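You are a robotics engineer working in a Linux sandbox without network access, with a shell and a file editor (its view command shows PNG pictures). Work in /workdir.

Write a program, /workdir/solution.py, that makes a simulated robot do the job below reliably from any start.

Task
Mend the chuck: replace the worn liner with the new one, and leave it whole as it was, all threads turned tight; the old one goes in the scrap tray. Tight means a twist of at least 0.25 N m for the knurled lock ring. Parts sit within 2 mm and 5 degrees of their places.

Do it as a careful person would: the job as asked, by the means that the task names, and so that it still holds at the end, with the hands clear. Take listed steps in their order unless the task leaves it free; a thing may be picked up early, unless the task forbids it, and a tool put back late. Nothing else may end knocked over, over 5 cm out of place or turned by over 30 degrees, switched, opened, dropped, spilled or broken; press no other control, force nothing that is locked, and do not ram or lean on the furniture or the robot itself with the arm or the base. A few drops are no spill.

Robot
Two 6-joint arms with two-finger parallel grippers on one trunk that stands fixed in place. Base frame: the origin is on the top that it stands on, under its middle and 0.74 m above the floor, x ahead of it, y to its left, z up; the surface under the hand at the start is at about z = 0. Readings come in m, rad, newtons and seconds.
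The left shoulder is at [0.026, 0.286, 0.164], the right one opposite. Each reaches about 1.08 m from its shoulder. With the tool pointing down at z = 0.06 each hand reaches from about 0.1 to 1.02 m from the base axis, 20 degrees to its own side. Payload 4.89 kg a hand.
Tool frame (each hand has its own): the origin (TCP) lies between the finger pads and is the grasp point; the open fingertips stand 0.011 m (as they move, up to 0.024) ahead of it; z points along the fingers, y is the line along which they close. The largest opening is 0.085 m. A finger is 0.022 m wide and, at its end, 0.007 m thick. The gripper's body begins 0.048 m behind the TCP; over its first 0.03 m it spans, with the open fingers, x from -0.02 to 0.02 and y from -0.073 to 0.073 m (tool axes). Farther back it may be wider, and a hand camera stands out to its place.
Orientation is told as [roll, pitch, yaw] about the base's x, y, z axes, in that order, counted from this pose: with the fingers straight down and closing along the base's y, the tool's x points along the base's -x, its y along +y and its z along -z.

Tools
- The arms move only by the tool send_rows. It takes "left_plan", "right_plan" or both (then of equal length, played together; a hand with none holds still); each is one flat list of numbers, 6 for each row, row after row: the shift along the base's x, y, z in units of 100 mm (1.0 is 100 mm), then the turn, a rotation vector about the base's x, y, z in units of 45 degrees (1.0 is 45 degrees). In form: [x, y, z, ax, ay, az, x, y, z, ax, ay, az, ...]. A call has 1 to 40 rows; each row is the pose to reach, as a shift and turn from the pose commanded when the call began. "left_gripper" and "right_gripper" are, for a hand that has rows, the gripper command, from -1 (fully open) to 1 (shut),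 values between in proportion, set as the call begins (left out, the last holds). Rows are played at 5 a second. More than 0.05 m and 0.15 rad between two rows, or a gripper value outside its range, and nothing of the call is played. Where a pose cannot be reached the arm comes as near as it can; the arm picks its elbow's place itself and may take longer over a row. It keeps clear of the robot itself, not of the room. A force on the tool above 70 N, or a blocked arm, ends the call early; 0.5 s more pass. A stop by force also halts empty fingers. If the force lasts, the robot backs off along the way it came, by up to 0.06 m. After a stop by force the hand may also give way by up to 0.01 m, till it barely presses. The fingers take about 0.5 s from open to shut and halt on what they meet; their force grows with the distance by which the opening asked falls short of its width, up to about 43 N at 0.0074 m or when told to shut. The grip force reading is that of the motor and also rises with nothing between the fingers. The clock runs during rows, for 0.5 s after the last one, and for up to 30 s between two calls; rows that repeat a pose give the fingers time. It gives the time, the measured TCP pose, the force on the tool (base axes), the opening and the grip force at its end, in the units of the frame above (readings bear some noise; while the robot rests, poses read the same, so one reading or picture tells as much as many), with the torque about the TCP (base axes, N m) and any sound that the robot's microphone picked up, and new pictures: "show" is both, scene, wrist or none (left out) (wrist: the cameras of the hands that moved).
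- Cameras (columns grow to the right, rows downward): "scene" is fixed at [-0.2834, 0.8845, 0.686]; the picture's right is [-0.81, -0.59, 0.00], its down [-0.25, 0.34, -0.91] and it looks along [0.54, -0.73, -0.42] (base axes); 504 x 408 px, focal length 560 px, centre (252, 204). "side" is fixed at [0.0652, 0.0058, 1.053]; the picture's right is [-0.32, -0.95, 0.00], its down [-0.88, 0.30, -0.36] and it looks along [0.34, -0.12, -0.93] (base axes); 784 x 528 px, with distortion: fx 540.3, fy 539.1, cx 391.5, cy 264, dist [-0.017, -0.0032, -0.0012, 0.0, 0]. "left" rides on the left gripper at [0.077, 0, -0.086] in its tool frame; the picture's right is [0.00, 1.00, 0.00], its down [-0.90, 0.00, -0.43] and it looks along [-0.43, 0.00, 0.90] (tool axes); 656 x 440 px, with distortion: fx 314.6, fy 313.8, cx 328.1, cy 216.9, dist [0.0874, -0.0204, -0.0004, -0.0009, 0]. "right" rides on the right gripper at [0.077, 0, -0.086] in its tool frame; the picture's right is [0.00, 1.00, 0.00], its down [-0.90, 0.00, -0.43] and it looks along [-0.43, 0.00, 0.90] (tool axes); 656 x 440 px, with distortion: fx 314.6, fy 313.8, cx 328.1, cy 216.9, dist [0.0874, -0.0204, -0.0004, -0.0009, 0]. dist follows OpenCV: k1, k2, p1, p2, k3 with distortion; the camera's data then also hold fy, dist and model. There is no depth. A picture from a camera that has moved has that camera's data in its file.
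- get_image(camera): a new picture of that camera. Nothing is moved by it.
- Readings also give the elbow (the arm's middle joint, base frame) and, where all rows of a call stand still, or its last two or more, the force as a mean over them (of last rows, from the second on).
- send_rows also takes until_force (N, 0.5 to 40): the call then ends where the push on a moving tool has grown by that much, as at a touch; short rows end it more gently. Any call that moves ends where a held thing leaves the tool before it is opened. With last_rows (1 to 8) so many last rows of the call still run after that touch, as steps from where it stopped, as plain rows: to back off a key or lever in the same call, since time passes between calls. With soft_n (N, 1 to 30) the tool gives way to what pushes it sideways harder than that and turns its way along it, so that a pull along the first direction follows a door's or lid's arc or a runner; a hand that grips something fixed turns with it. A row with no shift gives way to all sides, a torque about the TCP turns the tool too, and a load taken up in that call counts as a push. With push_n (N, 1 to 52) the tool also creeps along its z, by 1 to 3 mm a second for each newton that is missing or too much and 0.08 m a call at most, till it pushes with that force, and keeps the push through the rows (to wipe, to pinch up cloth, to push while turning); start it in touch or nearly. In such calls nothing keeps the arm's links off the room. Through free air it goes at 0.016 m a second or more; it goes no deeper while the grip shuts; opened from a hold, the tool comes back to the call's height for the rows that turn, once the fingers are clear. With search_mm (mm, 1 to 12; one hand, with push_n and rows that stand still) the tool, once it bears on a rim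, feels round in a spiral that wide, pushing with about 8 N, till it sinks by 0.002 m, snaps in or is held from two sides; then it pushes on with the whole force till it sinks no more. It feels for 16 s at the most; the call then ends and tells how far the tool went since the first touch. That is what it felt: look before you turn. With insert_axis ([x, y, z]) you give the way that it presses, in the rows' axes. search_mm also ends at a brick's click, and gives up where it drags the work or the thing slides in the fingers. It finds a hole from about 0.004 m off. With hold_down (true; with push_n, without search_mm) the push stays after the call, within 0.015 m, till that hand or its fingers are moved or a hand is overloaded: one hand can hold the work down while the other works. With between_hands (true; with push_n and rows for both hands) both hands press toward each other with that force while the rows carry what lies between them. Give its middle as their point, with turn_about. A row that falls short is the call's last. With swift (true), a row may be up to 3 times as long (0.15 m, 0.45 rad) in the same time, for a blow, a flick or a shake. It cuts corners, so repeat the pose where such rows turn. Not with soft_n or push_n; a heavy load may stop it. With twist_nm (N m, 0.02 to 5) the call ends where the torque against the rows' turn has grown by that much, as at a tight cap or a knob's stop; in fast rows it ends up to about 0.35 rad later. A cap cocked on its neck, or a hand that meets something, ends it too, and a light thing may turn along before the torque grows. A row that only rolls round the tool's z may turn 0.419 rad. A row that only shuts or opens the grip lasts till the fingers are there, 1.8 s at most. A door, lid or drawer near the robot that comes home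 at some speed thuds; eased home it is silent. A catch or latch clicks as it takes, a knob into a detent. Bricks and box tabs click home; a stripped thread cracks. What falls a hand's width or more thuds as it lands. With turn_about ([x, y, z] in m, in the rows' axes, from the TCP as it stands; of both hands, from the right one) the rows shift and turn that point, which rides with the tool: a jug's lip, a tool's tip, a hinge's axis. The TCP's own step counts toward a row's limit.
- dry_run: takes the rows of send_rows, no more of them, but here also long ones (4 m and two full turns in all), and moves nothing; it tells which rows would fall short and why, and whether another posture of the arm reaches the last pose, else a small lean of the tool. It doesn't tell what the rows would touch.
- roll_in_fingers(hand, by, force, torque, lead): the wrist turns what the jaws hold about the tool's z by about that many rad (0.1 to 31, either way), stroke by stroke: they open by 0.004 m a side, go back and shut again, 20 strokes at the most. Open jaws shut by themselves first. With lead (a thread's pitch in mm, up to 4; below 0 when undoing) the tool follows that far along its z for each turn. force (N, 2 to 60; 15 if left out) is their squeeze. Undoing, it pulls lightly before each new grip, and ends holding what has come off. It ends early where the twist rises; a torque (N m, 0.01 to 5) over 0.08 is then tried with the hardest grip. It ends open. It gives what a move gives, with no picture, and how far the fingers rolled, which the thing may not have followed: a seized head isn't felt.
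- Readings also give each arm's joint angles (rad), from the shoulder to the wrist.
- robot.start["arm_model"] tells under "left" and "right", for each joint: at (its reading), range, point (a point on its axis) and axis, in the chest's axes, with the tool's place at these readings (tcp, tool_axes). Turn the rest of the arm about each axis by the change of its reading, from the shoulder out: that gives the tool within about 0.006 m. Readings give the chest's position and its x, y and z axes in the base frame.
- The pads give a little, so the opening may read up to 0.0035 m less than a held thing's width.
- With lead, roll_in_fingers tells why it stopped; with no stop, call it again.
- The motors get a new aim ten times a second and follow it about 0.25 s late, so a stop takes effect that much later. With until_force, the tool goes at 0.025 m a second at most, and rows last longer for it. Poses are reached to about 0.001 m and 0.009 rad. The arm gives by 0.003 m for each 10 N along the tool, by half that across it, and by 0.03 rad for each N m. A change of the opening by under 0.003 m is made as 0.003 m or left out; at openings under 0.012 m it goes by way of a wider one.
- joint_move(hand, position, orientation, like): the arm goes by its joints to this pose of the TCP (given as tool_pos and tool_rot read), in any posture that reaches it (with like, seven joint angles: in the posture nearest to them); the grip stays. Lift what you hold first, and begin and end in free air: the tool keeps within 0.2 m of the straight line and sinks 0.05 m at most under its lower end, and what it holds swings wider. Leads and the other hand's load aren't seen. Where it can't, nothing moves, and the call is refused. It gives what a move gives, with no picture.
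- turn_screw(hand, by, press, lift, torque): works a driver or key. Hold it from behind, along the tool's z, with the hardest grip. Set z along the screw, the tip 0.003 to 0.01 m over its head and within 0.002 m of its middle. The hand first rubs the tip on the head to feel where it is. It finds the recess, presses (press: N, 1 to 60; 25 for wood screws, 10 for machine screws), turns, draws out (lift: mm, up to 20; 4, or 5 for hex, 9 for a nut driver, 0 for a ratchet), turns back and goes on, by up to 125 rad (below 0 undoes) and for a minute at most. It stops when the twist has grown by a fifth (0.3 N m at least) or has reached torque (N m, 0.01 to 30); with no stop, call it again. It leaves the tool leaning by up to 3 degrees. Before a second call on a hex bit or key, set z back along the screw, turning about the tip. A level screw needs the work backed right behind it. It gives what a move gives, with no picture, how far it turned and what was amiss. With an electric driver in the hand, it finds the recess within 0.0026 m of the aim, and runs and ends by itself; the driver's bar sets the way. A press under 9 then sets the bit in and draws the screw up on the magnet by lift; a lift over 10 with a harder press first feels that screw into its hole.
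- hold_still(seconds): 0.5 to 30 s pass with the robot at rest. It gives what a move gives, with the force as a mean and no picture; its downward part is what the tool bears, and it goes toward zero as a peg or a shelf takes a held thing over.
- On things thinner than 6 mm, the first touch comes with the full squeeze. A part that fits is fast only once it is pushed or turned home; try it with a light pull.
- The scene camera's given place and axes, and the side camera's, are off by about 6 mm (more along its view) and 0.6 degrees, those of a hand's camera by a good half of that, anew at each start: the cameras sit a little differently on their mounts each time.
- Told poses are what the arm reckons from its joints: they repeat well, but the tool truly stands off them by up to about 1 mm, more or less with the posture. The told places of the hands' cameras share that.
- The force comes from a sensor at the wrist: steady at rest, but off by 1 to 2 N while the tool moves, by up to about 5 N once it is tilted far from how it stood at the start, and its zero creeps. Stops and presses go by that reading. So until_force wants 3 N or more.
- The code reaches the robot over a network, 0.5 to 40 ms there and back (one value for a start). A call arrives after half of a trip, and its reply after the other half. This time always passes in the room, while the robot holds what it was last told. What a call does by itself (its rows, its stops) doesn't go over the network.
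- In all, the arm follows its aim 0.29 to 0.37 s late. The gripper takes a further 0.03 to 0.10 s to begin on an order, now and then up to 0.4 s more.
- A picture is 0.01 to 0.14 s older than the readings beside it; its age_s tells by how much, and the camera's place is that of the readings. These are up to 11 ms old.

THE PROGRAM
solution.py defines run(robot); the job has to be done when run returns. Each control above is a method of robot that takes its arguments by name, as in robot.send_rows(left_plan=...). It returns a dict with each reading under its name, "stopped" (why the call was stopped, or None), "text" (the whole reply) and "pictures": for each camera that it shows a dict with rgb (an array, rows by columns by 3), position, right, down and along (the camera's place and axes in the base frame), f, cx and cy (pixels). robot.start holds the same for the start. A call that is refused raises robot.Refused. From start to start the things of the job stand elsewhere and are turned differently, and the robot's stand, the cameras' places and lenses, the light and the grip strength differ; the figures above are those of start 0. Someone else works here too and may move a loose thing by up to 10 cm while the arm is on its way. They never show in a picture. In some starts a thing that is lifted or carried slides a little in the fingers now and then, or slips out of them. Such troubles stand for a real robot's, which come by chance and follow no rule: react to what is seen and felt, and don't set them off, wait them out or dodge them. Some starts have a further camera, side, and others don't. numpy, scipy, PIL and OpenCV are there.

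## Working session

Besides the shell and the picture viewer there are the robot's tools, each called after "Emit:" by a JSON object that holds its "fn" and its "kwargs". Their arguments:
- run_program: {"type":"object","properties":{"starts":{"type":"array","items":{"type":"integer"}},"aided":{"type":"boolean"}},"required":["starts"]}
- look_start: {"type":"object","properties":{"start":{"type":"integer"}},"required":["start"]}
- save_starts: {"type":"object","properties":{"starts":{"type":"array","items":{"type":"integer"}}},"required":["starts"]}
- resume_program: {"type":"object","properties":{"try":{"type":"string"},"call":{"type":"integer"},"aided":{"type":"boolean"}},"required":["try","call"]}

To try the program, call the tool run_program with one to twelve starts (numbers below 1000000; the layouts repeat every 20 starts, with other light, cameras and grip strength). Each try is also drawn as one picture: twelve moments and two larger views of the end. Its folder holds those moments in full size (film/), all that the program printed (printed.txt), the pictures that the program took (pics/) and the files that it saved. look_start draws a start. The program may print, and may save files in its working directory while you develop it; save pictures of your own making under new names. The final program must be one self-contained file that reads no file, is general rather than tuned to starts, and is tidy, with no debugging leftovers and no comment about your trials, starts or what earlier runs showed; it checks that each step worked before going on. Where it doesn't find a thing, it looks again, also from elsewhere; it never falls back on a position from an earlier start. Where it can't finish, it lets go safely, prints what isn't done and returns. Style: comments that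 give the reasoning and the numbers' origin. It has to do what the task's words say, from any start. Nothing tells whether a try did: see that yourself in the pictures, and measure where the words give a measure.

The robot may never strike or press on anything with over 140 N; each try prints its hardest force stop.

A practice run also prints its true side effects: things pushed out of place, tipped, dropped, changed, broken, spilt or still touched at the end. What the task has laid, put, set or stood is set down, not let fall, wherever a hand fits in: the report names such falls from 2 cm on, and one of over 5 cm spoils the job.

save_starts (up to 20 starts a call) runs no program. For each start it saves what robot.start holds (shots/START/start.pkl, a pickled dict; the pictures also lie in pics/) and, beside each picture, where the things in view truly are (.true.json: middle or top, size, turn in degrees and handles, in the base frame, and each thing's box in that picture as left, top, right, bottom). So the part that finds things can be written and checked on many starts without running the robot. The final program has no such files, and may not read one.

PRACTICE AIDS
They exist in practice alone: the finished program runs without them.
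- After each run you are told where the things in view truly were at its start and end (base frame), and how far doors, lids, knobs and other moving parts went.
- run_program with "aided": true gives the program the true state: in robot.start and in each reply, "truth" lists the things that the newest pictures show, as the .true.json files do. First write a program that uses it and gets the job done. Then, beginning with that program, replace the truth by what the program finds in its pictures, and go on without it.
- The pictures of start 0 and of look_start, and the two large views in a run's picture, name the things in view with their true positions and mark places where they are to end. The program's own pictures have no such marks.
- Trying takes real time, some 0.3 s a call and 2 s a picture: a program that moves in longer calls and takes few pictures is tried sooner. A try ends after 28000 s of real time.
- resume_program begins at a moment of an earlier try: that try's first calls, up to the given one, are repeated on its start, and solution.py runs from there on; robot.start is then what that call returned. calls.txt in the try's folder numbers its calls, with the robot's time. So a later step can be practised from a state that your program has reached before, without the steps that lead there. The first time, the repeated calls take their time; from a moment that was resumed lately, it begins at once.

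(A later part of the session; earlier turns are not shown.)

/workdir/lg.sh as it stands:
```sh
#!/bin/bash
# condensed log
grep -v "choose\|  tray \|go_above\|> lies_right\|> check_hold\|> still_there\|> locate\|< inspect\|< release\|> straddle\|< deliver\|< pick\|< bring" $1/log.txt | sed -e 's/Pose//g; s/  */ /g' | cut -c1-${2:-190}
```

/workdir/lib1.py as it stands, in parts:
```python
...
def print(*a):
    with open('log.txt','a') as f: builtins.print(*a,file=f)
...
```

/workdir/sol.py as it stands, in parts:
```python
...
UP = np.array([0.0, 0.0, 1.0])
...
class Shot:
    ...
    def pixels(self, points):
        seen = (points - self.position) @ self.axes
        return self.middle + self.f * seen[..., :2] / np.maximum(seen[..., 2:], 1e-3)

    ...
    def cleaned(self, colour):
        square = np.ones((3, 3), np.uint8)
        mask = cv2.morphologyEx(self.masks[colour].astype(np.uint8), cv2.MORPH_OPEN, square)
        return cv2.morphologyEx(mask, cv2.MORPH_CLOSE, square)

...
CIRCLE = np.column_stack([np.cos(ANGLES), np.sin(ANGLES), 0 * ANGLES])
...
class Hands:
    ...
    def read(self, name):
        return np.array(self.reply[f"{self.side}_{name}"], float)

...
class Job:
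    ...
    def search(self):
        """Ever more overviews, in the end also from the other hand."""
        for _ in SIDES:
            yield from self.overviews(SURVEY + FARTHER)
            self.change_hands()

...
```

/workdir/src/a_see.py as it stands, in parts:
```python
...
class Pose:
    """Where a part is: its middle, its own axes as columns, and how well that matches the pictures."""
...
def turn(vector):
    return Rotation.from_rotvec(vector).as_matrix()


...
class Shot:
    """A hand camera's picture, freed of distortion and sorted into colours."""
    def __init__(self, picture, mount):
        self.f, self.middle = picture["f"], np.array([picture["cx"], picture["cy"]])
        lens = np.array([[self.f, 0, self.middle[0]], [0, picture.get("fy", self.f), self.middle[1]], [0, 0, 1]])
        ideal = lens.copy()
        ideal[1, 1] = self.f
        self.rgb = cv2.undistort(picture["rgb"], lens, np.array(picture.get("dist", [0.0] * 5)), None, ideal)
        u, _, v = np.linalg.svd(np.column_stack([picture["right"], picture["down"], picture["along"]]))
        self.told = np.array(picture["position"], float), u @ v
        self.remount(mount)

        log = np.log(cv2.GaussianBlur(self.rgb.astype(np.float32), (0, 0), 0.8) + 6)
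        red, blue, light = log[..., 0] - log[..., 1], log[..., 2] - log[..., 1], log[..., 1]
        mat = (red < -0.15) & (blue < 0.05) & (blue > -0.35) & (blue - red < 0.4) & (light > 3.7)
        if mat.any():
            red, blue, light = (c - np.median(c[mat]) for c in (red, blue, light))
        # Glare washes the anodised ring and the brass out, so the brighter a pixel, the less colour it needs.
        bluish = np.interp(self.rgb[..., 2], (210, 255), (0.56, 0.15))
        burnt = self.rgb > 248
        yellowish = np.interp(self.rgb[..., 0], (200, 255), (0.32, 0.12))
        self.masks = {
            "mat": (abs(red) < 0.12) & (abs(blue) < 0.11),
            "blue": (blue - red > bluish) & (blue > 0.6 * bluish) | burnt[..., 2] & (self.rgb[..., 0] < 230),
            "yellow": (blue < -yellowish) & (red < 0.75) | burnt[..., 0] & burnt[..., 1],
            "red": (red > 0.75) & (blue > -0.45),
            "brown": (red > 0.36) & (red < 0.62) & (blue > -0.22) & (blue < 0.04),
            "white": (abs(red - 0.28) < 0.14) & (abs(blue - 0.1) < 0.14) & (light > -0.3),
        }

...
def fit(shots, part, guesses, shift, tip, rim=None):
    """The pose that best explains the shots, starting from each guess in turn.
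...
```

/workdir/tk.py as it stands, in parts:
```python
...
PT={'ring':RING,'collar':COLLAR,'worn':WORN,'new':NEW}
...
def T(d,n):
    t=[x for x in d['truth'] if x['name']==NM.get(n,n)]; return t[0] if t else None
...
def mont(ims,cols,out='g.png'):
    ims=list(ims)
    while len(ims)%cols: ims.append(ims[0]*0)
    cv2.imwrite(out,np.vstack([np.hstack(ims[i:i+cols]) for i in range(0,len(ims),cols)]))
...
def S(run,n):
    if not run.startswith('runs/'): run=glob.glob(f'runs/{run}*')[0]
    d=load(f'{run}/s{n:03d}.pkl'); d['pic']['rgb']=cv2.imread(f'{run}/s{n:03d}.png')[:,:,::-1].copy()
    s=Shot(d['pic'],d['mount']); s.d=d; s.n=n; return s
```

View /workdir/g.png

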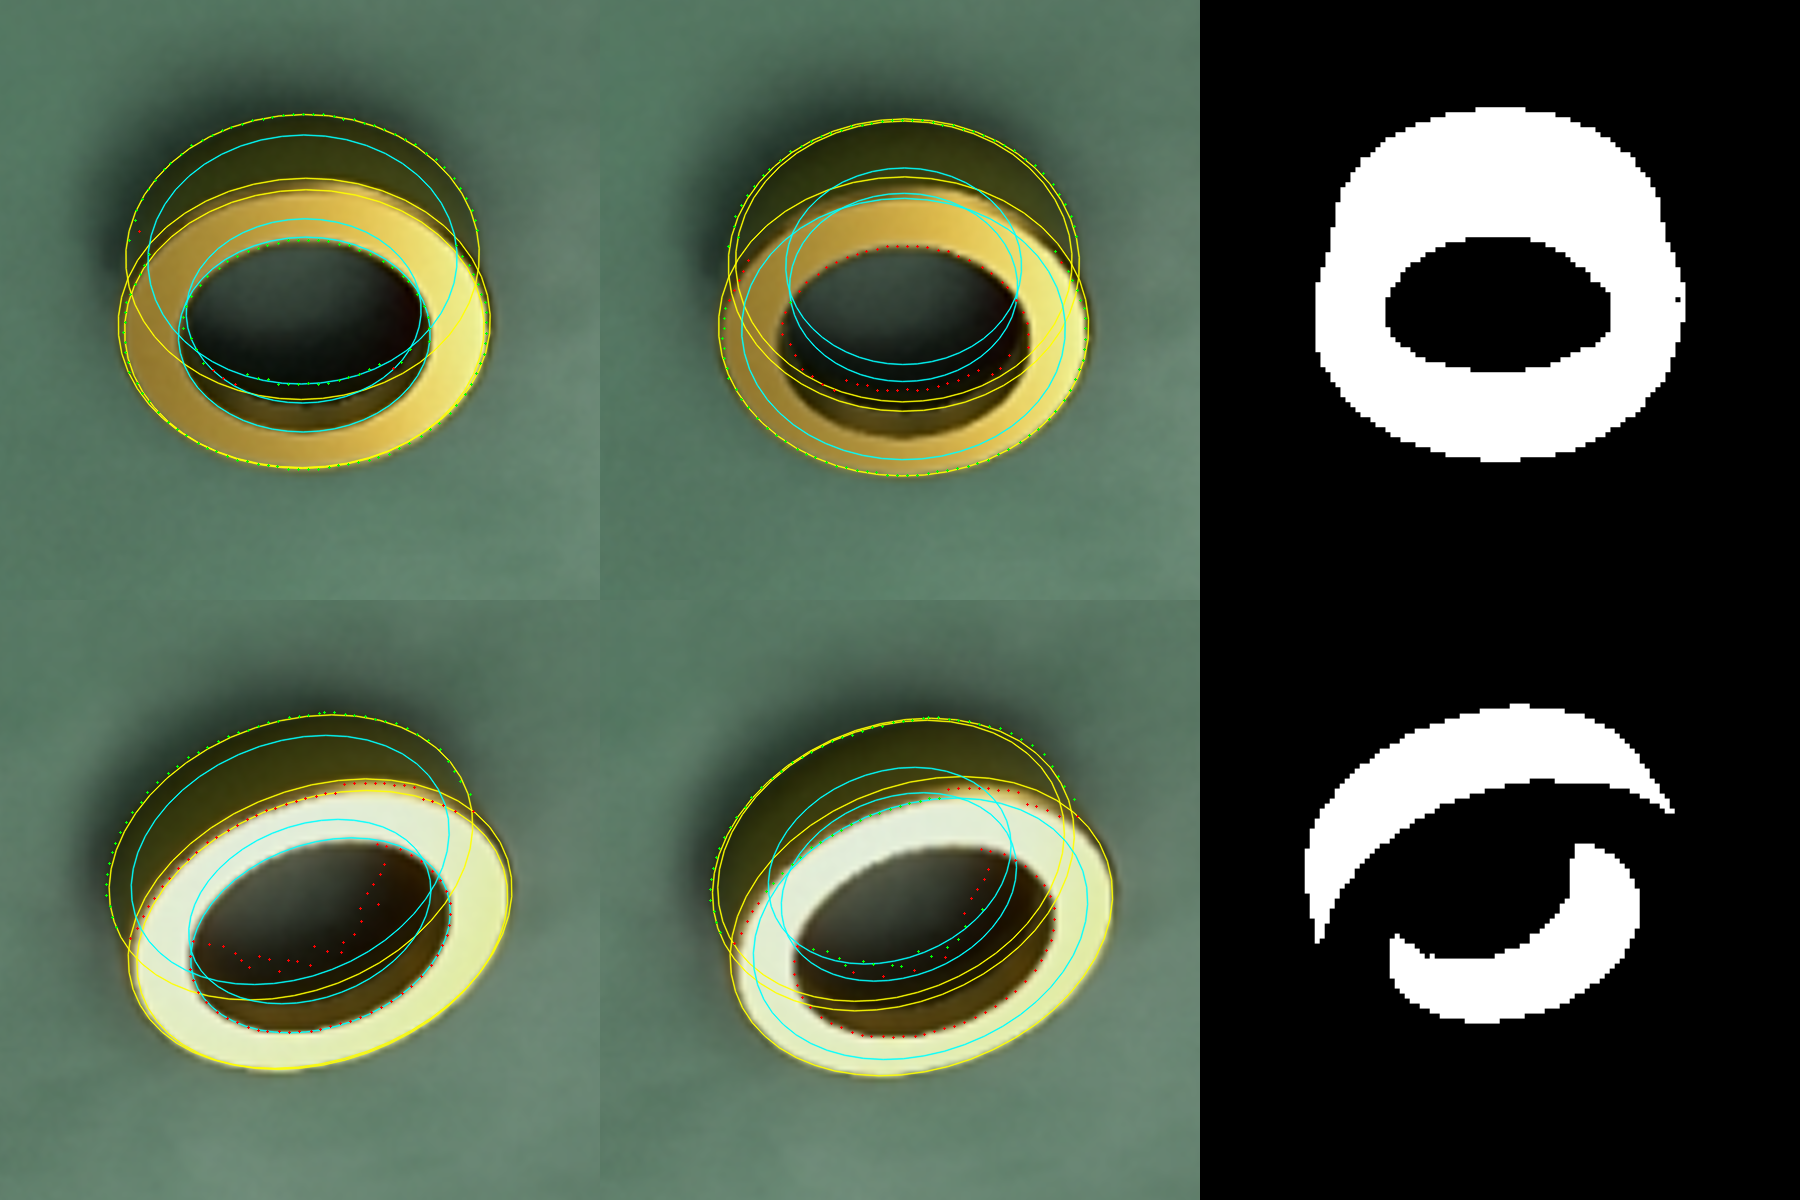

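```bash
cd /workdir; python an.py 055_start3 | cut -c1-170; grep -n "check_hold False" -B6 -A3 runs/055_start3/log.txt | sed 's/  */ /g' | cut -c1-200 | head -40
```

```text
===== runs/055_start3 Done: . | calls 676 shots 123 real 1733
   268.2 #118 fit [shot35] worn liner ([0.3574 0.0994 0.0713] tilt 3.0 m 0.65) line 0.65 cover 0.70 ERR [-2.6 -0.6 1.3] true tilt 0
   284.7 #131 fit [shot39] worn liner ([ 0.3411 -0.0692 0.015 ] tilt 6.3 m 0.39) line 0.39 cover 0.67 ERR [-0.9 -0.2 -1. ] true tilt 0
   346.1 #187 move left [0.3608 0.0999 0.1428 0. 0. 0. ] -> [ 0.3616 0.1062 0.1426 0. -0.004 -0.002 ] F [ 0.2 0.3 -0.3] False stopped in row 11 (left hand): the held thin
   348.6 #189 < check_hold False hold [-0.001 0.0002 -0.0146] lean -0.003
   348.6 #189 < lay False
   365.2 #214 < inspect None
   383.2 #232 fit [shot68,shot69] collar ([0.3676 0.1731 0.0123] tilt 163.3 m 0.41) line 0.53 cover 0.47 ERR [ 1.6 1.1 -3.7] true tilt 20
   385.4 #233 < choose None
   400.6 #243 fit [shot70,shot71] collar ([0.3674 0.1723 0.0111] tilt 18.1 m 0.37) line 0.60 cover 0.37 ERR [ 1.4 0.3 -4.9] true tilt 20
   408.7 #255 fit [shot74,shot75] collar ([0.3658 0.1726 0.0143] tilt 21.8 m 0.46) line 0.62 cover 0.45 ERR [-0.2 0.6 -1.7] true tilt 20
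   410.9 #256 < choose None
   426.8 #266 fit [shot76,shot77] collar ([0.3662 0.1725 0.0126] tilt 19.5 m 0.32) line 0.61 cover 0.31 ERR [ 0.2 0.5 -3.4] true tilt 20
   431.2 #272 fit [shot78,shot79] collar ([0.3688 0.1737 0.0096] tilt 164.9 m 0.47) line 0.52 cover 0.54 ERR [ 2.8 1.7 -6.4] true tilt 20
   433.4 #273 < choose None
   459.4 #301 < inspect None
   seq: <> #34 lock #68 collar #105 worn #139 new #170 collar <> <> <> <> <> <> #357 lock #668 worn | dry fails 0
308- 342.8 #185 > deliver on the chuck
309- 342.8 #185 > lay _
310- 342.8 #185 > choose
311- 342.8 #186 < choose [0.3608 0.0999 0.0934 0. 0. 0. ] 
312- 346.1 #187 move left [0.3608 0.0999 0.1428 0. 0. 0. ] -> [ 0.3616 0.1062 0.1426 0. -0.004 -0.002 ] F [ 0.2 0.3 -0.3] False stopped in row 11 (left hand): the held thing left the tool; the command
313- 346.1 #187 > check_hold
314: 348.6 #189 < check_hold False hold [-0.001 0.0002 -0.0146] lean -0.003
315- 348.6 #189 < lay False 
316- 348.6 #189 < deliver None 
317- 348.6 #189 > locate collar
```

```bash
cd /workdir; ./lg.sh runs/055_start3 170 | awk -F'#' '{split($2,a," "); if (a[1]>=189 && a[1]<=345) print}' | grep -v "< change_hands\|< locate" | head -70; export OMP_NUM_THREADS=1; cat > e7.py <<'E'
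from tk import *
ims=[]
for n in (66,68,69,70,71,74,75,78):
    s=S('055_start3',n); c=np.array(T(s.d,'collar')['centre']); u=s.pixels(c)*3
    im=s.rgb[:,:,::-1].copy()
    im=cv2.resize(im,None,fx=3,fy=3,interpolation=cv2.INTER_CUBIC)
    m=cv2.resize(s.cleaned('yellow'),None,fx=3,fy=3,interpolation=cv2.INTER_NEAREST)
    cv2.drawContours(im,cv2.findContours(m,cv2.RETR_LIST,cv2.CHAIN_APPROX_NONE)[0],-1,(255,0,255),1)
    ims.append(cv2.getRectSubPix(im,(480,480),(float(u[0]),float(u[1]))))
mont(ims,4)
E
python e7.py
```

```text
 348.6 #189 < check_hold False hold [-0.001 0.0002 -0.0146] lean -0.003
 348.6 #189 < lay False 
 348.6 #189 > inspect collar [0.3607 0.1064 0.0787]
 372.9 #219 > inspect collar [0.3655 0.1754 0.0077]
 383.2 #232 fit [shot68,shot69] collar ([0.3676 0.1731 0.0123] tilt 163.3 m 0.41) line 0.53 cover 0.47 ERR [ 1.6 1.1 -3.7] true tilt 20
 383.2 #232 < lies_right False 
 383.2 #232 > pick collar ([0.3676 0.1731 0.0123] tilt 163.3 m 0.41)
 385.4 #233 > change_hands
 391.1 #235 > inspect collar [0.3676 0.1731 0.0123]
 391.1 #235 > change_hands
 400.6 #243 fit [shot70,shot71] collar ([0.3674 0.1723 0.0111] tilt 18.1 m 0.37) line 0.60 cover 0.37 ERR [ 1.4 0.3 -4.9] true tilt 20
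 408.7 #255 fit [shot74,shot75] collar ([0.3658 0.1726 0.0143] tilt 21.8 m 0.46) line 0.62 cover 0.45 ERR [-0.2 0.6 -1.7] true tilt 20
 408.7 #255 < lies_right False 
 408.7 #255 > pick collar ([0.3658 0.1726 0.0143] tilt 21.8 m 0.46)
 410.9 #256 > change_hands
 417.3 #258 > inspect collar [0.3658 0.1726 0.0143]
 417.3 #258 > change_hands
 426.8 #266 fit [shot76,shot77] collar ([0.3662 0.1725 0.0126] tilt 19.5 m 0.32) line 0.61 cover 0.31 ERR [ 0.2 0.5 -3.4] true tilt 20
 431.2 #272 fit [shot78,shot79] collar ([0.3688 0.1737 0.0096] tilt 164.9 m 0.47) line 0.52 cover 0.54 ERR [ 2.8 1.7 -6.4] true tilt 20
 431.2 #272 < lies_right False 
 431.2 #272 > pick collar ([0.3688 0.1737 0.0096] tilt 164.9 m 0.47)
 433.4 #273 > change_hands
 439.4 #275 > inspect collar [0.3688 0.1737 0.0096]
 439.4 #275 > change_hands
 466.9 #306 > inspect collar [0.3655 0.1761 0.0077]
 484.4 #331 fit [shot96,shot97] collar ([0.3664 0.1724 0.0142] tilt 19.1 m 0.81) line 0.81 cover 0.66 ERR [ 0.4 0.4 -1.8] true tilt 20
 484.4 #331 < lies_right False 
 484.4 #331 > pick collar ([0.3664 0.1724 0.0142] tilt 19.1 m 0.81)
 490.8 #335 fit [shot98] collar ([0.3652 0.1719 0.0149] tilt 19.9 m 0.88) line 0.88 cover 0.91 ERR [-0.8 -0.1 -1.1] true tilt 20
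 490.8 #335 < still_there True 
 493.6 #336 move left [ 0.3664 0.177 0.029 0. -0.3 -1.5607] -> [ 0.366 0.1773 0.0292 0.004 -0.299 -1.562 ] F [-0.6 0. 0.8] True 
 493.6 #337 fit [shot99] collar ([0.3653 0.1718 0.0148] tilt 19.8 m 0.86) line 0.86 cover 0.92 ERR [-0.7 -0.2 -1.2] true tilt 20
 493.6 #337 < still_there True 
 495.8 #338 > lift collar ([0.3664 0.1724 0.0142] tilt 19.1 m 0.81)
 497.8 #339 move left [ 0.3659 0.1774 0.0591 0.001 -0.297 -1.562 ] -> [ 0.366 0.1769 0.0592 0.001 -0.297 -1.562 ] F [ 0.3 -0.1 -1.2] True 
 497.8 #340 fit [shot100] collar ([0.3657 0.1718 0.0448] tilt 21.0 m 0.84) line 0.84 cover 0.91 ERR [-0.3 -0.2 -1.2] true tilt 20
 497.8 #340 < check_hold True hold [ 0.0006 -0.0004 -0.0153] lean -0.069
 497.8 #340 < lift True 
 497.8 #340 > deliver on the chuck
 497.8 #340 > lay _
 502.5 #343 fit [shot101] collar ([0.3597 0.1006 0.1275] tilt 0.3 m 0.86) line 0.86 cover 0.93 ERR [-0.3 -0.4 -1.5] true tilt 1
 502.5 #343 < check_hold True hold [-0.0001 -0.0001 -0.0157] lean -0.066
 504.5 #344 move left [0.361 0.1002 0.1244 0. 0.07 0. ] -> [ 0.3606 0.0998 0.125 -0.002 0.068 -0.003 ] F [-0.2 0.6 -0.7] True 
 504.5 #345 fit [shot102] collar ([0.3592 0.0996 0.1099] tilt 1.1 m 0.74) line 0.74 cover 0.89 ERR [-0.8 -0.4 -0.1] true tilt 1
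 504.5 #345 < check_hold True hold [-0.0004 -0.0002 -0.0152] lean -0.048
```

View /workdir/g.png

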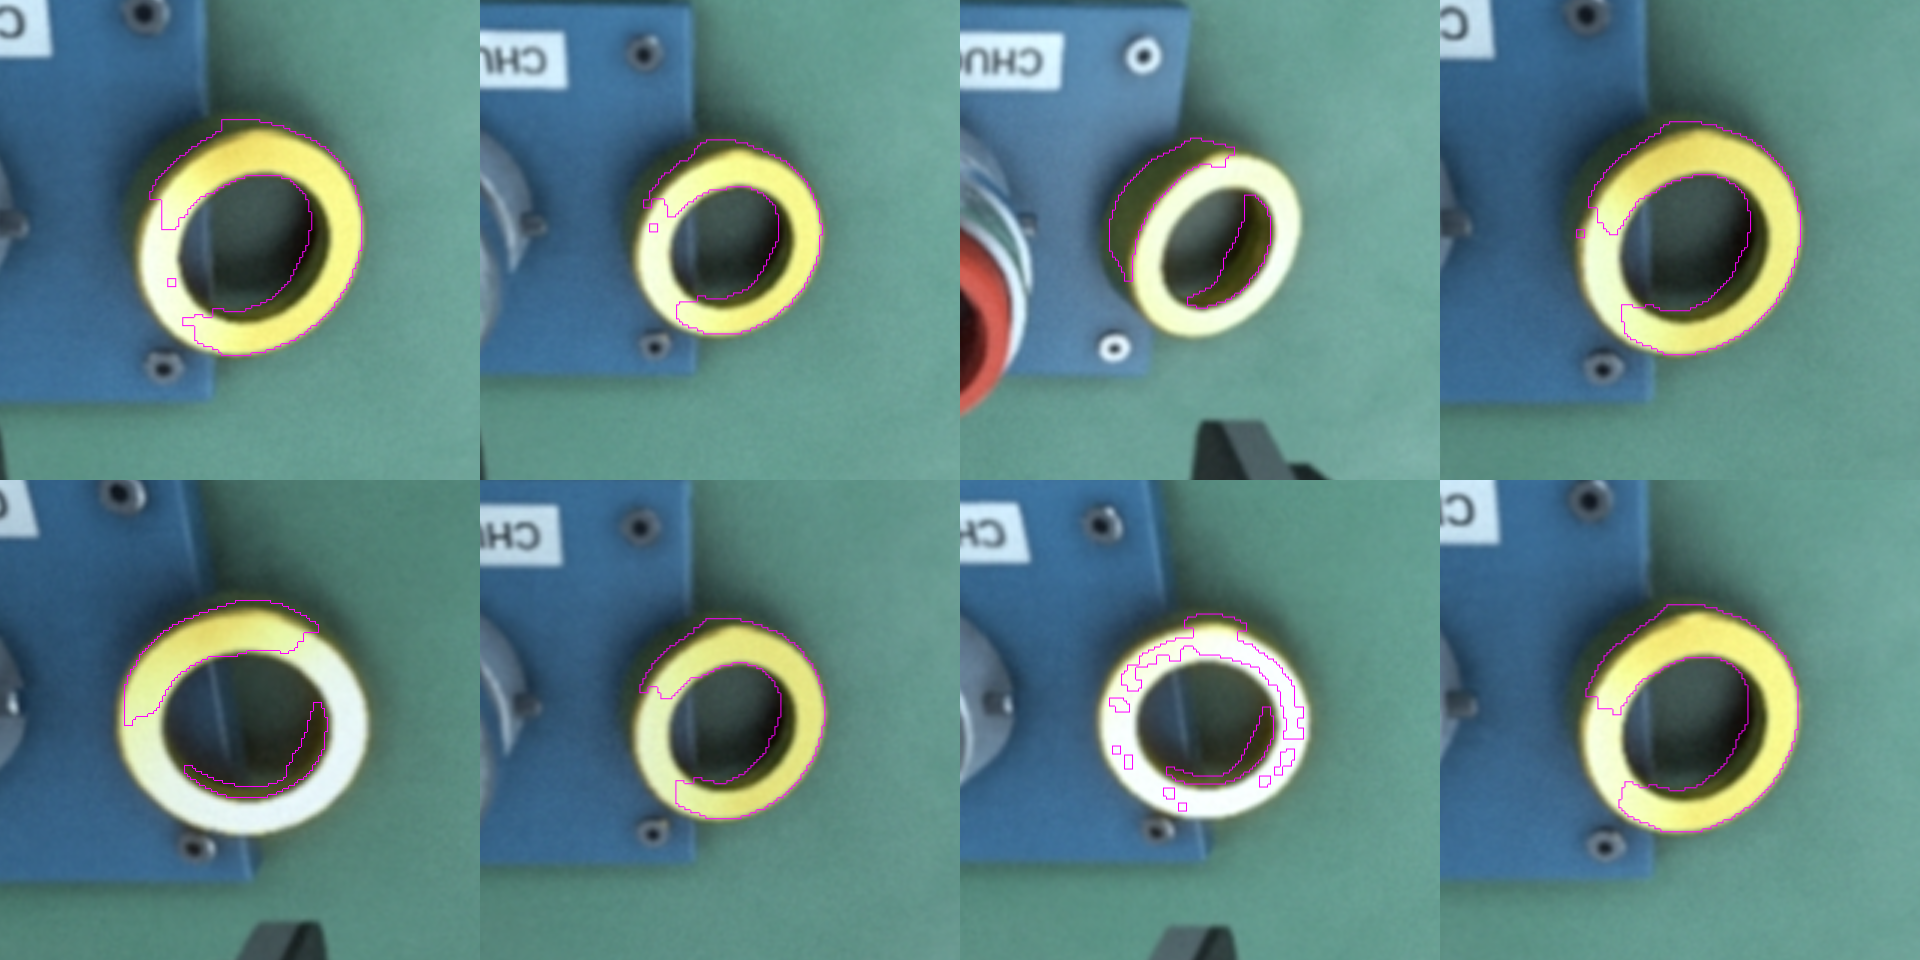

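```bash
cd /workdir; export OMP_NUM_THREADS=1; cat > e10.py <<'E'
from tk import *
import re,os
from multiprocessing import Pool
items=[(r,int(os.path.basename(f)[1:4])) for r in sorted(glob.glob('runs/055*')+glob.glob('runs/008*')+glob.glob('runs/009*')+glob.glob('runs/01[0-4]*')) for f in sorted(glob.glob(r+'/s???.pkl'))]
def f(it):
    try: s=S(*it)
    except Exception as e: return []
    out=[]
    if not s.d.get('truth'): return out
    for nm in ('collar','ring'):
        t=T(s.d,nm); P=PT[nm]
        if not t or t['tilt']>3: continue
        c=np.array(t['centre']); rg=T(s.d,'ring')
        if nm=='collar' and rg and np.linalg.norm(c-rg['centre'])<.02: continue
        if np.linalg.norm(c-s.position)>.3: continue
        pts=c+CIRCLE*(.0195 if nm=='collar' else .023)+UP*P.half; u=np.round(s.pixels(pts)).astype(int)
        if (u<3).any() or (u[:,0]>652).any() or (u[:,1]>436).any(): continue
        rgb=s.rgb[u[:,1],u[:,0]]; m=s.masks[P.colour][u[:,1],u[:,0]]
        miss=(~m)&(rgb.max(1)>150)
        if miss.mean()>.15:
            mat=np.median(s.rgb[s.masks['mat']],0)
            out.append('%s %3d %-6s miss %.2f rgb %s..%s mat %s max %s'%(it[0][5:],it[1],nm,miss.mean(),np.percentile(rgb[miss],10,0).astype(int),np.percentile(rgb[miss],90,0).astype(int),mat.astype(int),np.percentile(s.rgb.reshape(-1,3),99.9,0).astype(int)))
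    return out
with Pool(8) as P: o=sum(P.map(f,items),[])
print(len(items),len(o)); print('\n'.join(o[:70]))
E
python e10.py
```

```text
894 21
012_start0  17 collar miss 0.27 rgb [ 43  75 143]..[144 146 180] mat [118 173 160] max [255 255 255]
012_start0  18 collar miss 0.31 rgb [170 160 111]..[213 207 179] mat [121 177 164] max [255 254 255]
012_start0  81 collar miss 0.54 rgb [ 40  77 157]..[ 50  96 179] mat [111 171 164] max [251 255 255]
012_start0  82 collar miss 0.23 rgb [ 39  79 152]..[ 47  84 167] mat [ 95 148 141] max [224 243 255]
012_start1  28 ring   miss 0.27 rgb [142 142  73]..[254 254 177] mat [110 153 129] max [255 250 230]
012_start1  44 collar miss 1.00 rgb [231 235 192]..[236 240 230] mat [ 96 134 112] max [237 239 228]
012_start1  48 collar miss 0.21 rgb [235 238 176]..[246 250 207] mat [ 94 133 111] max [245 247 212]
012_start1  67 collar miss 0.54 rgb [238 241 188]..[240 244 228] mat [ 99 139 116] max [243 244 228]
055_start11   7 ring   miss 0.17 rgb [142 150 169]..[182 179 187] mat [ 92 121  98] max [223 216 244]
055_start11 101 collar miss 1.00 rgb [225 235 167]..[228 237 215] mat [ 79 111  91] max [228 237 213]
055_start16  27 collar miss 0.48 rgb [235 234 170]..[236 236 200] mat [ 89 118  99] max [238 236 198]
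055_start16  42 collar miss 0.29 rgb [226 234 172]..[227 235 197] mat [ 86 118 104] max [229 235 196]
055_start16  46 collar miss 0.27 rgb [220 224 156]..[221 227 163] mat [ 81 115 100] max [222 226 220]
055_start17   6 ring   miss 0.29 rgb [ 73 105 151]..[103 144 178] mat [ 91 130 114] max [195 182 215]
055_start17  12 ring   miss 0.40 rgb [109 146 104]..[171 159 198] mat [ 98 136 119] max [235 245 255]
055_start3  11 ring   miss 0.17 rgb [ 86 108 157]..[108 125 181] mat [105 159 149] max [217 239 255]
055_start3  33 collar miss 1.00 rgb [241 254 238]..[244 255 255] mat [102 154 144] max [243 255 253]
055_start3  50 collar miss 0.83 rgb [246 253 242]..[248 255 255] mat [104 158 147] max [248 255 254]
055_start3  98 ring   miss 0.31 rgb [ 66 105 151]..[ 91 138 166] mat [ 89 143 130] max [206 216 229]
055_start3 100 ring   miss 0.23 rgb [ 89 133 152]..[100 151 167] mat [ 94 151 137] max [220 238 245]
055_start5  27 ring   miss 0.29 rgb [175 143  58]..[237 197  82] mat [ 84 116  96] max [226 188 156]
```

```bash
cd /workdir; export OMP_NUM_THREADS=1; cp src/a_see.py /tmp/a_old.py; python - <<'E'
import re
p='/workdir/src/a_see.py'; s=open(p).read()
s=s.replace('''        burnt = self.rgb > 248
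        yellowish = np.interp(self.rgb[..., 0], (200, 255), (0.32, 0.12))
''','''        yellow = (blue < -np.interp(self.rgb[..., 0], (200, 255), (0.32, 0.12))) & (red < 0.75)
        # Where it is burnt out altogether, brass is a small white patch that borders on yellow.
        count, patches = cv2.connectedComponents((self.rgb[..., :2] > 212).all(-1).astype(np.uint8))
        beside = np.bincount(patches[cv2.dilate(yellow.astype(np.uint8), None) > 0], minlength=count)
        brass = (beside > 15) & (np.bincount(patches.ravel()) < 8000) & (np.arange(count) > 0)
''')
s=s.replace('''(blue > 0.6 * bluish) | burnt[..., 2] & (self.rgb[..., 0] < 230),''','''(blue > 0.6 * bluish) | (self.rgb[..., 2] > 248) & (self.rgb[..., 0] < 230),''')
s=s.replace('''(blue < -yellowish) & (red < 0.75) | burnt[..., 0] & burnt[..., 1],''','''yellow | brass[patches],''')
open(p,'w').write(s)
E
cat > e11.py <<'E'
from tk import *
import re,os,sys
sys.path.insert(0,'/tmp'); import a_old, a_see
from multiprocessing import Pool
RN={'lock ring':'ring','collar':'collar','worn liner':'worn','new liner':'new'}
items=[]
for run in sorted(glob.glob('runs/055*')+glob.glob('runs/012*')):
    for a in open(run+'/log.txt'):
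        m=re.search(r'fit \[([shot\d,]+)\] (collar) Pose\(\[([^\]]*)\]',a)
        if m: items.append((run,[int(x) for x in re.findall(r'\d+',m.group(1))],RN[m.group(2)],np.array(m.group(3).split(),float)))
OR=[turn(UP * way) @ turn([0, tilt, 0]) for tilt, ways in ((0, 1), (np.pi, 1), (0.6, 4)) for way in np.arange(ways) * 2 * np.pi / ways]
def f(it):
    run,ns,nm,c=it; out=[]
    for M in (a_old,a_see):
        ss=[S(run,n) for n in ns]; t=T(ss[-1].d,nm)
        if not t: return None
        ss=[M.Shot(s.d['pic'],s.d['mount']) for s in ss]
        p=M.fit(ss,PT[nm],[Pose(c,a) for a in OR if a[2,2]>0][:5 if t['tilt']>5 else 1],[.008]*3,(.3,.3)); q=M.fit(ss,PT[nm],[Pose(c,OR[1])],[.008]*3,(.3,.3))
        out+=[p.match,q.match,np.linalg.norm((p.centre-t['centre'])[:2])*1e3,np.degrees(p.tilt)-t['tilt']]
    return run[5:],ns,out
with Pool(8) as P: o=[x for x in P.map(f,items) if x]
A=np.array([x[2] for x in o]); print(len(o),np.round(abs(A).mean(0),2))
for r,n,v in o:
    if abs(v[0]-v[4])>.04 or v[4]-v[5]<.1: print(r,n,np.round(v[:4],2),np.round(v[4:],2))
E
python e11.py
```

```text
139 [0.81 0.55 1.95 2.12 0.84 0.56 1.85 1.88]
012_start0 [26] [0.6  0.51 0.27 5.75] [0.65 0.56 0.26 5.61]
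012_start0 [27] [ 0.81  0.42  1.13 -0.4 ] [ 0.86  0.44  1.13 -0.4 ]
012_start0 [68] [0.84 0.65 0.97 0.26] [0.89 0.69 0.97 0.52]
012_start0 [71] [0.85 0.57 1.08 0.56] [0.73 0.48 1.09 0.57]
012_start0 [72] [0.71 0.52 0.98 0.38] [0.45 0.4  0.41 4.74]
012_start0 [73] [0.77 0.48 0.79 0.4 ] [0.84 0.53 0.78 0.4 ]
012_start1 [26] [0.64 0.54 0.46 5.4 ] [0.64 0.54 0.47 6.05]
012_start1 [69, 70] [0.79 0.71 0.47 1.41] [0.79 0.71 0.74 1.54]
012_start1 [71, 72] [0.79 0.71 1.   1.92] [0.78 0.71 1.05 2.02]
012_start1 [73] [  0.    0.  100.1   0. ] [  0.    0.  100.1   0. ]
012_start1 [76, 77] [0.8  0.72 0.7  0.83] [0.81 0.71 0.61 0.74]
055_start11 [100, 101] [0.4  0.59 0.52 1.03] [0.87 0.67 0.65 0.7 ]
055_start16 [25] [0.63 0.54 0.12 5.15] [0.63 0.54 0.12 5.15]
055_start17 [55] [0.85 0.48 0.35 0.51] [0.9  0.51 0.35 0.51]
055_start2 [25] [0.63 0.51 1.8  2.49] [0.69 0.58 2.1  7.71]
055_start2 [52] [ 0.11  0.16 45.36 48.23] [ 0.11  0.16 45.36 48.23]
055_start3 [25] [0.65 0.56 0.99 5.61] [0.65 0.56 0.96 5.41]
055_start3 [27] [0.81 0.4  0.43 0.8 ] [0.87 0.44 0.43 0.8 ]
055_start3 [53] [0.78 0.63 0.54 1.01] [0.84 0.66 0.61 0.59]
055_start3 [68, 69] [ 0.43  0.44 10.73 16.31] [ 0.84  0.6   0.45 -0.7 ]
055_start3 [70, 71] [ 0.37  0.33  1.46 -2.02] [ 0.78  0.59  1.11 -0.49]
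055_start3 [74, 75] [ 0.48  0.29  1.08 -1.6 ] [ 0.83  0.63  1.11 -1.56]
055_start3 [76, 77] [ 0.32  0.28  0.58 -0.48] [ 0.81  0.58  0.49 -0.37]
055_start3 [78, 79] [ 0.36  0.48  4.94 28.79] [ 0.82  0.59  0.6  -0.77]
055_start5 [25] [0.64 0.56 1.46 6.83] [0.64 0.56 1.46 6.83]
```

```bash
cd /workdir; export OMP_NUM_THREADS=1; cat > e7.py <<'E'
from tk import *
ims=[]
for r,n in (('012_start0',71),('012_start0',72),('055_start2',25),('055_start3',25),('012_start1',69),('012_start1',70),('055_start3',70),('055_start3',75)):
    s=S(r,n); c=np.array(T(s.d,'collar')['centre']); u=s.pixels(c)*3
    im=s.rgb[:,:,::-1].copy()
    im=cv2.resize(im,None,fx=3,fy=3,interpolation=cv2.INTER_CUBIC)
    m=cv2.resize(s.cleaned('yellow'),None,fx=3,fy=3,interpolation=cv2.INTER_NEAREST)
    cv2.drawContours(im,cv2.findContours(m,cv2.RETR_LIST,cv2.CHAIN_APPROX_NONE)[0],-1,(255,0,255),1)
    ims.append(cv2.getRectSubPix(im,(480,480),(float(u[0]),float(u[1]))))
mont(ims,4)
E
python e7.py
```

```text
(no output)
```

View /workdir/g.png

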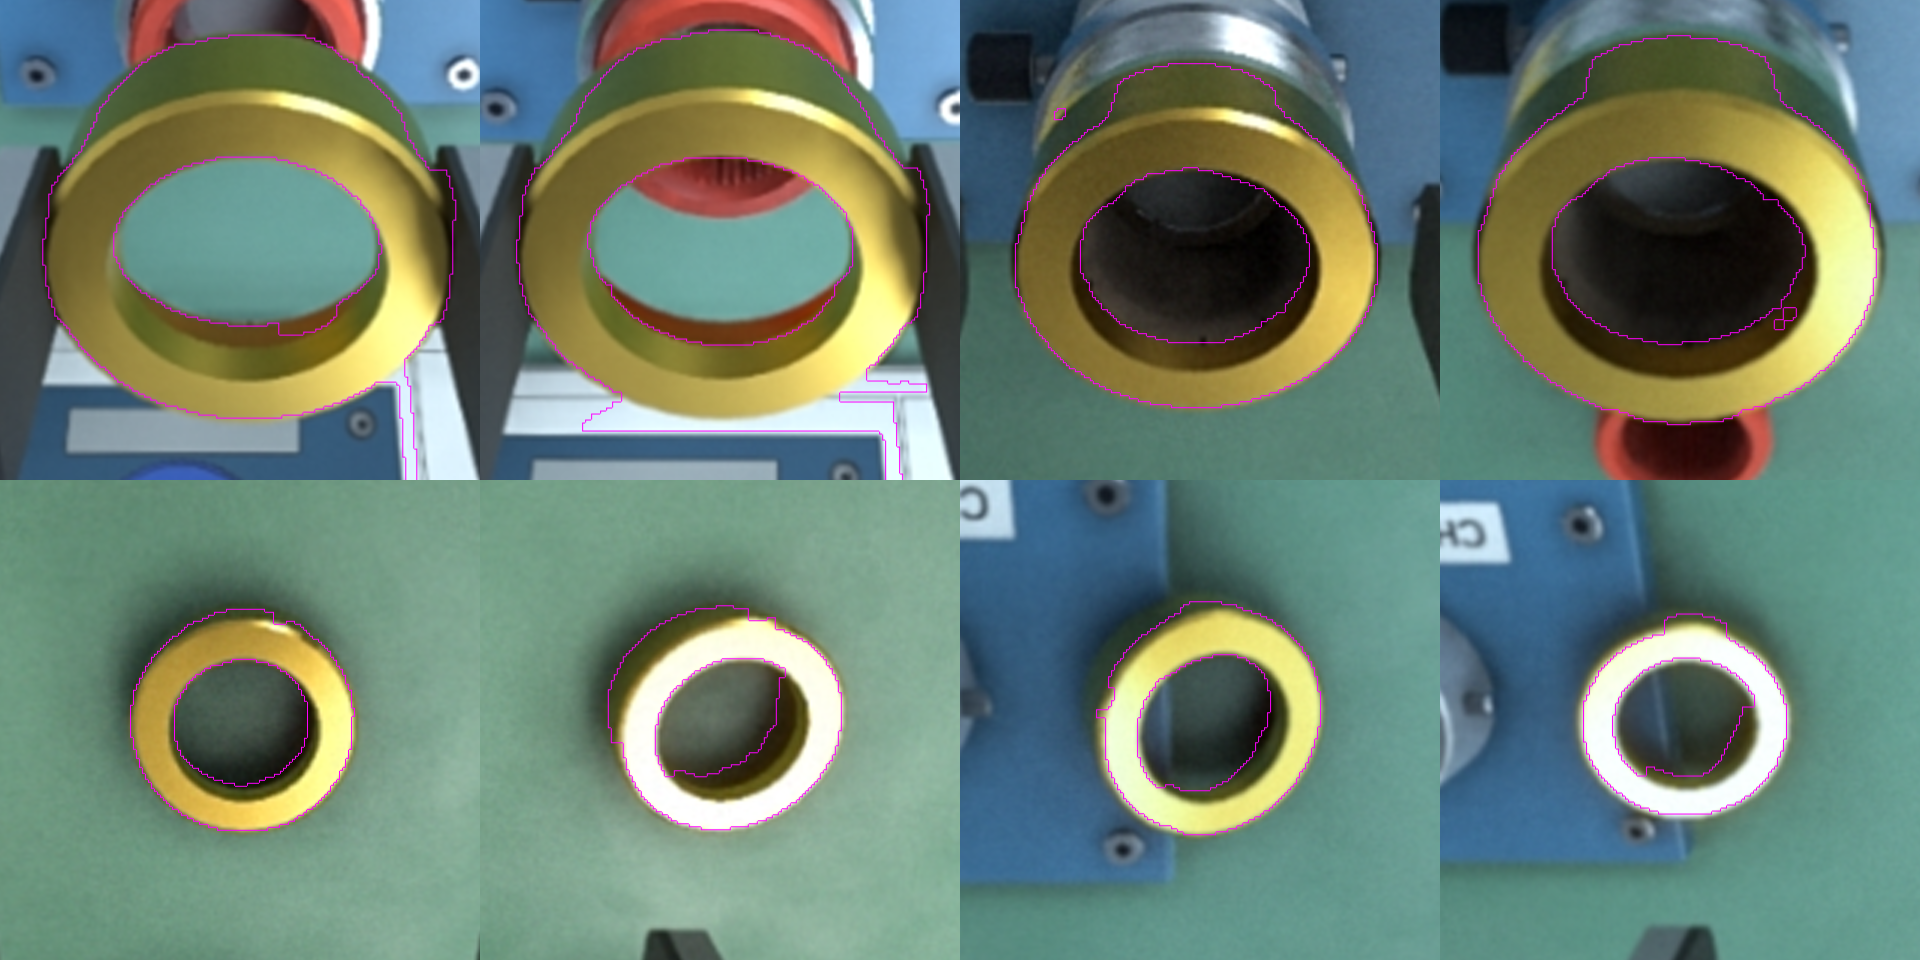

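```bash
cd /workdir; export OMP_NUM_THREADS=1; python - <<'E'
p='/workdir/src/a_see.py'; s=open(p).read()
s=s.replace('''        count, patches = cv2.connectedComponents((self.rgb[..., :2] > 212).all(-1).astype(np.uint8))
''','''        burnt = self.rgb > np.maximum(0.95 * np.percentile(self.rgb, 99.9, axis=(0, 1)), 212)
        count, patches = cv2.connectedComponents((burnt[..., 0] & burnt[..., 1]).astype(np.uint8))
''')
open(p,'w').write(s)
E
python e11.py
```

```text
139 [0.81 0.55 1.95 2.12 0.83 0.55 1.84 1.82]
012_start0 [26] [0.6  0.51 0.27 5.75] [0.65 0.56 0.26 5.64]
012_start0 [27] [ 0.81  0.42  1.13 -0.4 ] [ 0.86  0.44  1.13 -0.4 ]
012_start0 [73] [0.77 0.48 0.79 0.4 ] [0.84 0.53 0.78 0.4 ]
012_start1 [26] [0.64 0.54 0.46 5.4 ] [0.64 0.54 0.46 5.4 ]
012_start1 [69, 70] [0.79 0.71 0.47 1.41] [0.79 0.71 0.49 1.41]
012_start1 [71, 72] [0.79 0.71 1.   1.92] [0.79 0.71 0.99 1.96]
012_start1 [73] [  0.    0.  100.1   0. ] [  0.    0.  100.1   0. ]
012_start1 [76, 77] [0.8  0.72 0.7  0.83] [0.8  0.72 0.68 0.85]
055_start11 [100, 101] [0.4  0.59 0.52 1.03] [0.4  0.59 0.52 1.03]
055_start16 [25] [0.63 0.54 0.12 5.15] [0.63 0.54 0.12 5.15]
055_start17 [55] [0.85 0.48 0.35 0.51] [0.9  0.51 0.35 0.51]
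055_start2 [25] [0.63 0.51 1.8  2.49] [0.69 0.58 2.1  7.71]
055_start2 [52] [ 0.11  0.16 45.36 48.23] [ 0.11  0.16 45.36 48.23]
055_start3 [25] [0.65 0.56 0.99 5.61] [0.65 0.56 0.99 5.62]
055_start3 [27] [0.81 0.4  0.43 0.8 ] [0.87 0.41 0.43 0.8 ]
055_start3 [53] [0.78 0.63 0.54 1.01] [0.84 0.66 0.64 0.62]
055_start3 [68, 69] [ 0.43  0.44 10.73 16.31] [ 0.84  0.59  0.37 -0.66]
055_start3 [70, 71] [ 0.37  0.33  1.46 -2.02] [ 0.75  0.54  1.04 -0.48]
055_start3 [74, 75] [ 0.48  0.29  1.08 -1.6 ] [ 0.8   0.46  0.66 -0.48]
055_start3 [76, 77] [ 0.32  0.28  0.58 -0.48] [ 0.78  0.5   0.5  -0.27]
055_start3 [78, 79] [ 0.36  0.48  4.94 28.79] [ 0.82  0.57  0.68 -0.88]
055_start5 [25] [0.64 0.56 1.46 6.83] [0.64 0.56 1.46 6.83]
```

```bash
cd /workdir; export OMP_NUM_THREADS=1; python - <<'E'
p='/workdir/src/a_see.py'; s=open(p).read()
s=s.replace('''cv2.dilate(yellow.astype(np.uint8), None) > 0]''','''cv2.dilate(yellow.astype(np.uint8), None, iterations=3) > 0]''')
open(p,'w').write(s)
E
python e11.py
```

```text
139 [0.81 0.55 1.95 2.12 0.84 0.56 1.85 1.82]
012_start0 [26] [0.6  0.51 0.27 5.75] [0.65 0.56 0.26 5.64]
012_start0 [27] [ 0.81  0.42  1.13 -0.4 ] [ 0.86  0.44  1.13 -0.4 ]
012_start0 [73] [0.77 0.48 0.79 0.4 ] [0.84 0.53 0.78 0.4 ]
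012_start1 [26] [0.64 0.54 0.46 5.4 ] [0.64 0.54 0.46 5.4 ]
012_start1 [69, 70] [0.79 0.71 0.47 1.41] [0.79 0.71 0.49 1.41]
012_start1 [71, 72] [0.79 0.71 1.   1.92] [0.79 0.71 0.99 1.96]
012_start1 [73] [  0.    0.  100.1   0. ] [  0.    0.  100.1   0. ]
012_start1 [76, 77] [0.8  0.72 0.7  0.83] [0.8  0.72 0.68 0.85]
055_start11 [100, 101] [0.4  0.59 0.52 1.03] [0.86 0.67 0.64 0.72]
055_start16 [25] [0.63 0.54 0.12 5.15] [0.63 0.54 0.12 5.15]
055_start17 [55] [0.85 0.48 0.35 0.51] [0.9  0.51 0.35 0.51]
055_start2 [25] [0.63 0.51 1.8  2.49] [0.69 0.58 2.1  7.71]
055_start2 [52] [ 0.11  0.16 45.36 48.23] [ 0.11  0.16 45.36 48.23]
055_start3 [25] [0.65 0.56 0.99 5.61] [0.65 0.56 0.99 5.62]
055_start3 [27] [0.81 0.4  0.43 0.8 ] [0.87 0.41 0.43 0.8 ]
055_start3 [53] [0.78 0.63 0.54 1.01] [0.84 0.66 0.64 0.62]
055_start3 [68, 69] [ 0.43  0.44 10.73 16.31] [ 0.84  0.59  0.37 -0.66]
055_start3 [70, 71] [ 0.37  0.33  1.46 -2.02] [ 0.75  0.54  1.04 -0.48]
055_start3 [74, 75] [ 0.48  0.29  1.08 -1.6 ] [ 0.8   0.46  0.66 -0.48]
055_start3 [76, 77] [ 0.32  0.28  0.58 -0.48] [ 0.78  0.5   0.5  -0.27]
055_start3 [78, 79] [ 0.36  0.48  4.94 28.79] [ 0.82  0.57  0.68 -0.88]
055_start5 [25] [0.64 0.56 1.46 6.83] [0.64 0.56 1.46 6.83]
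```

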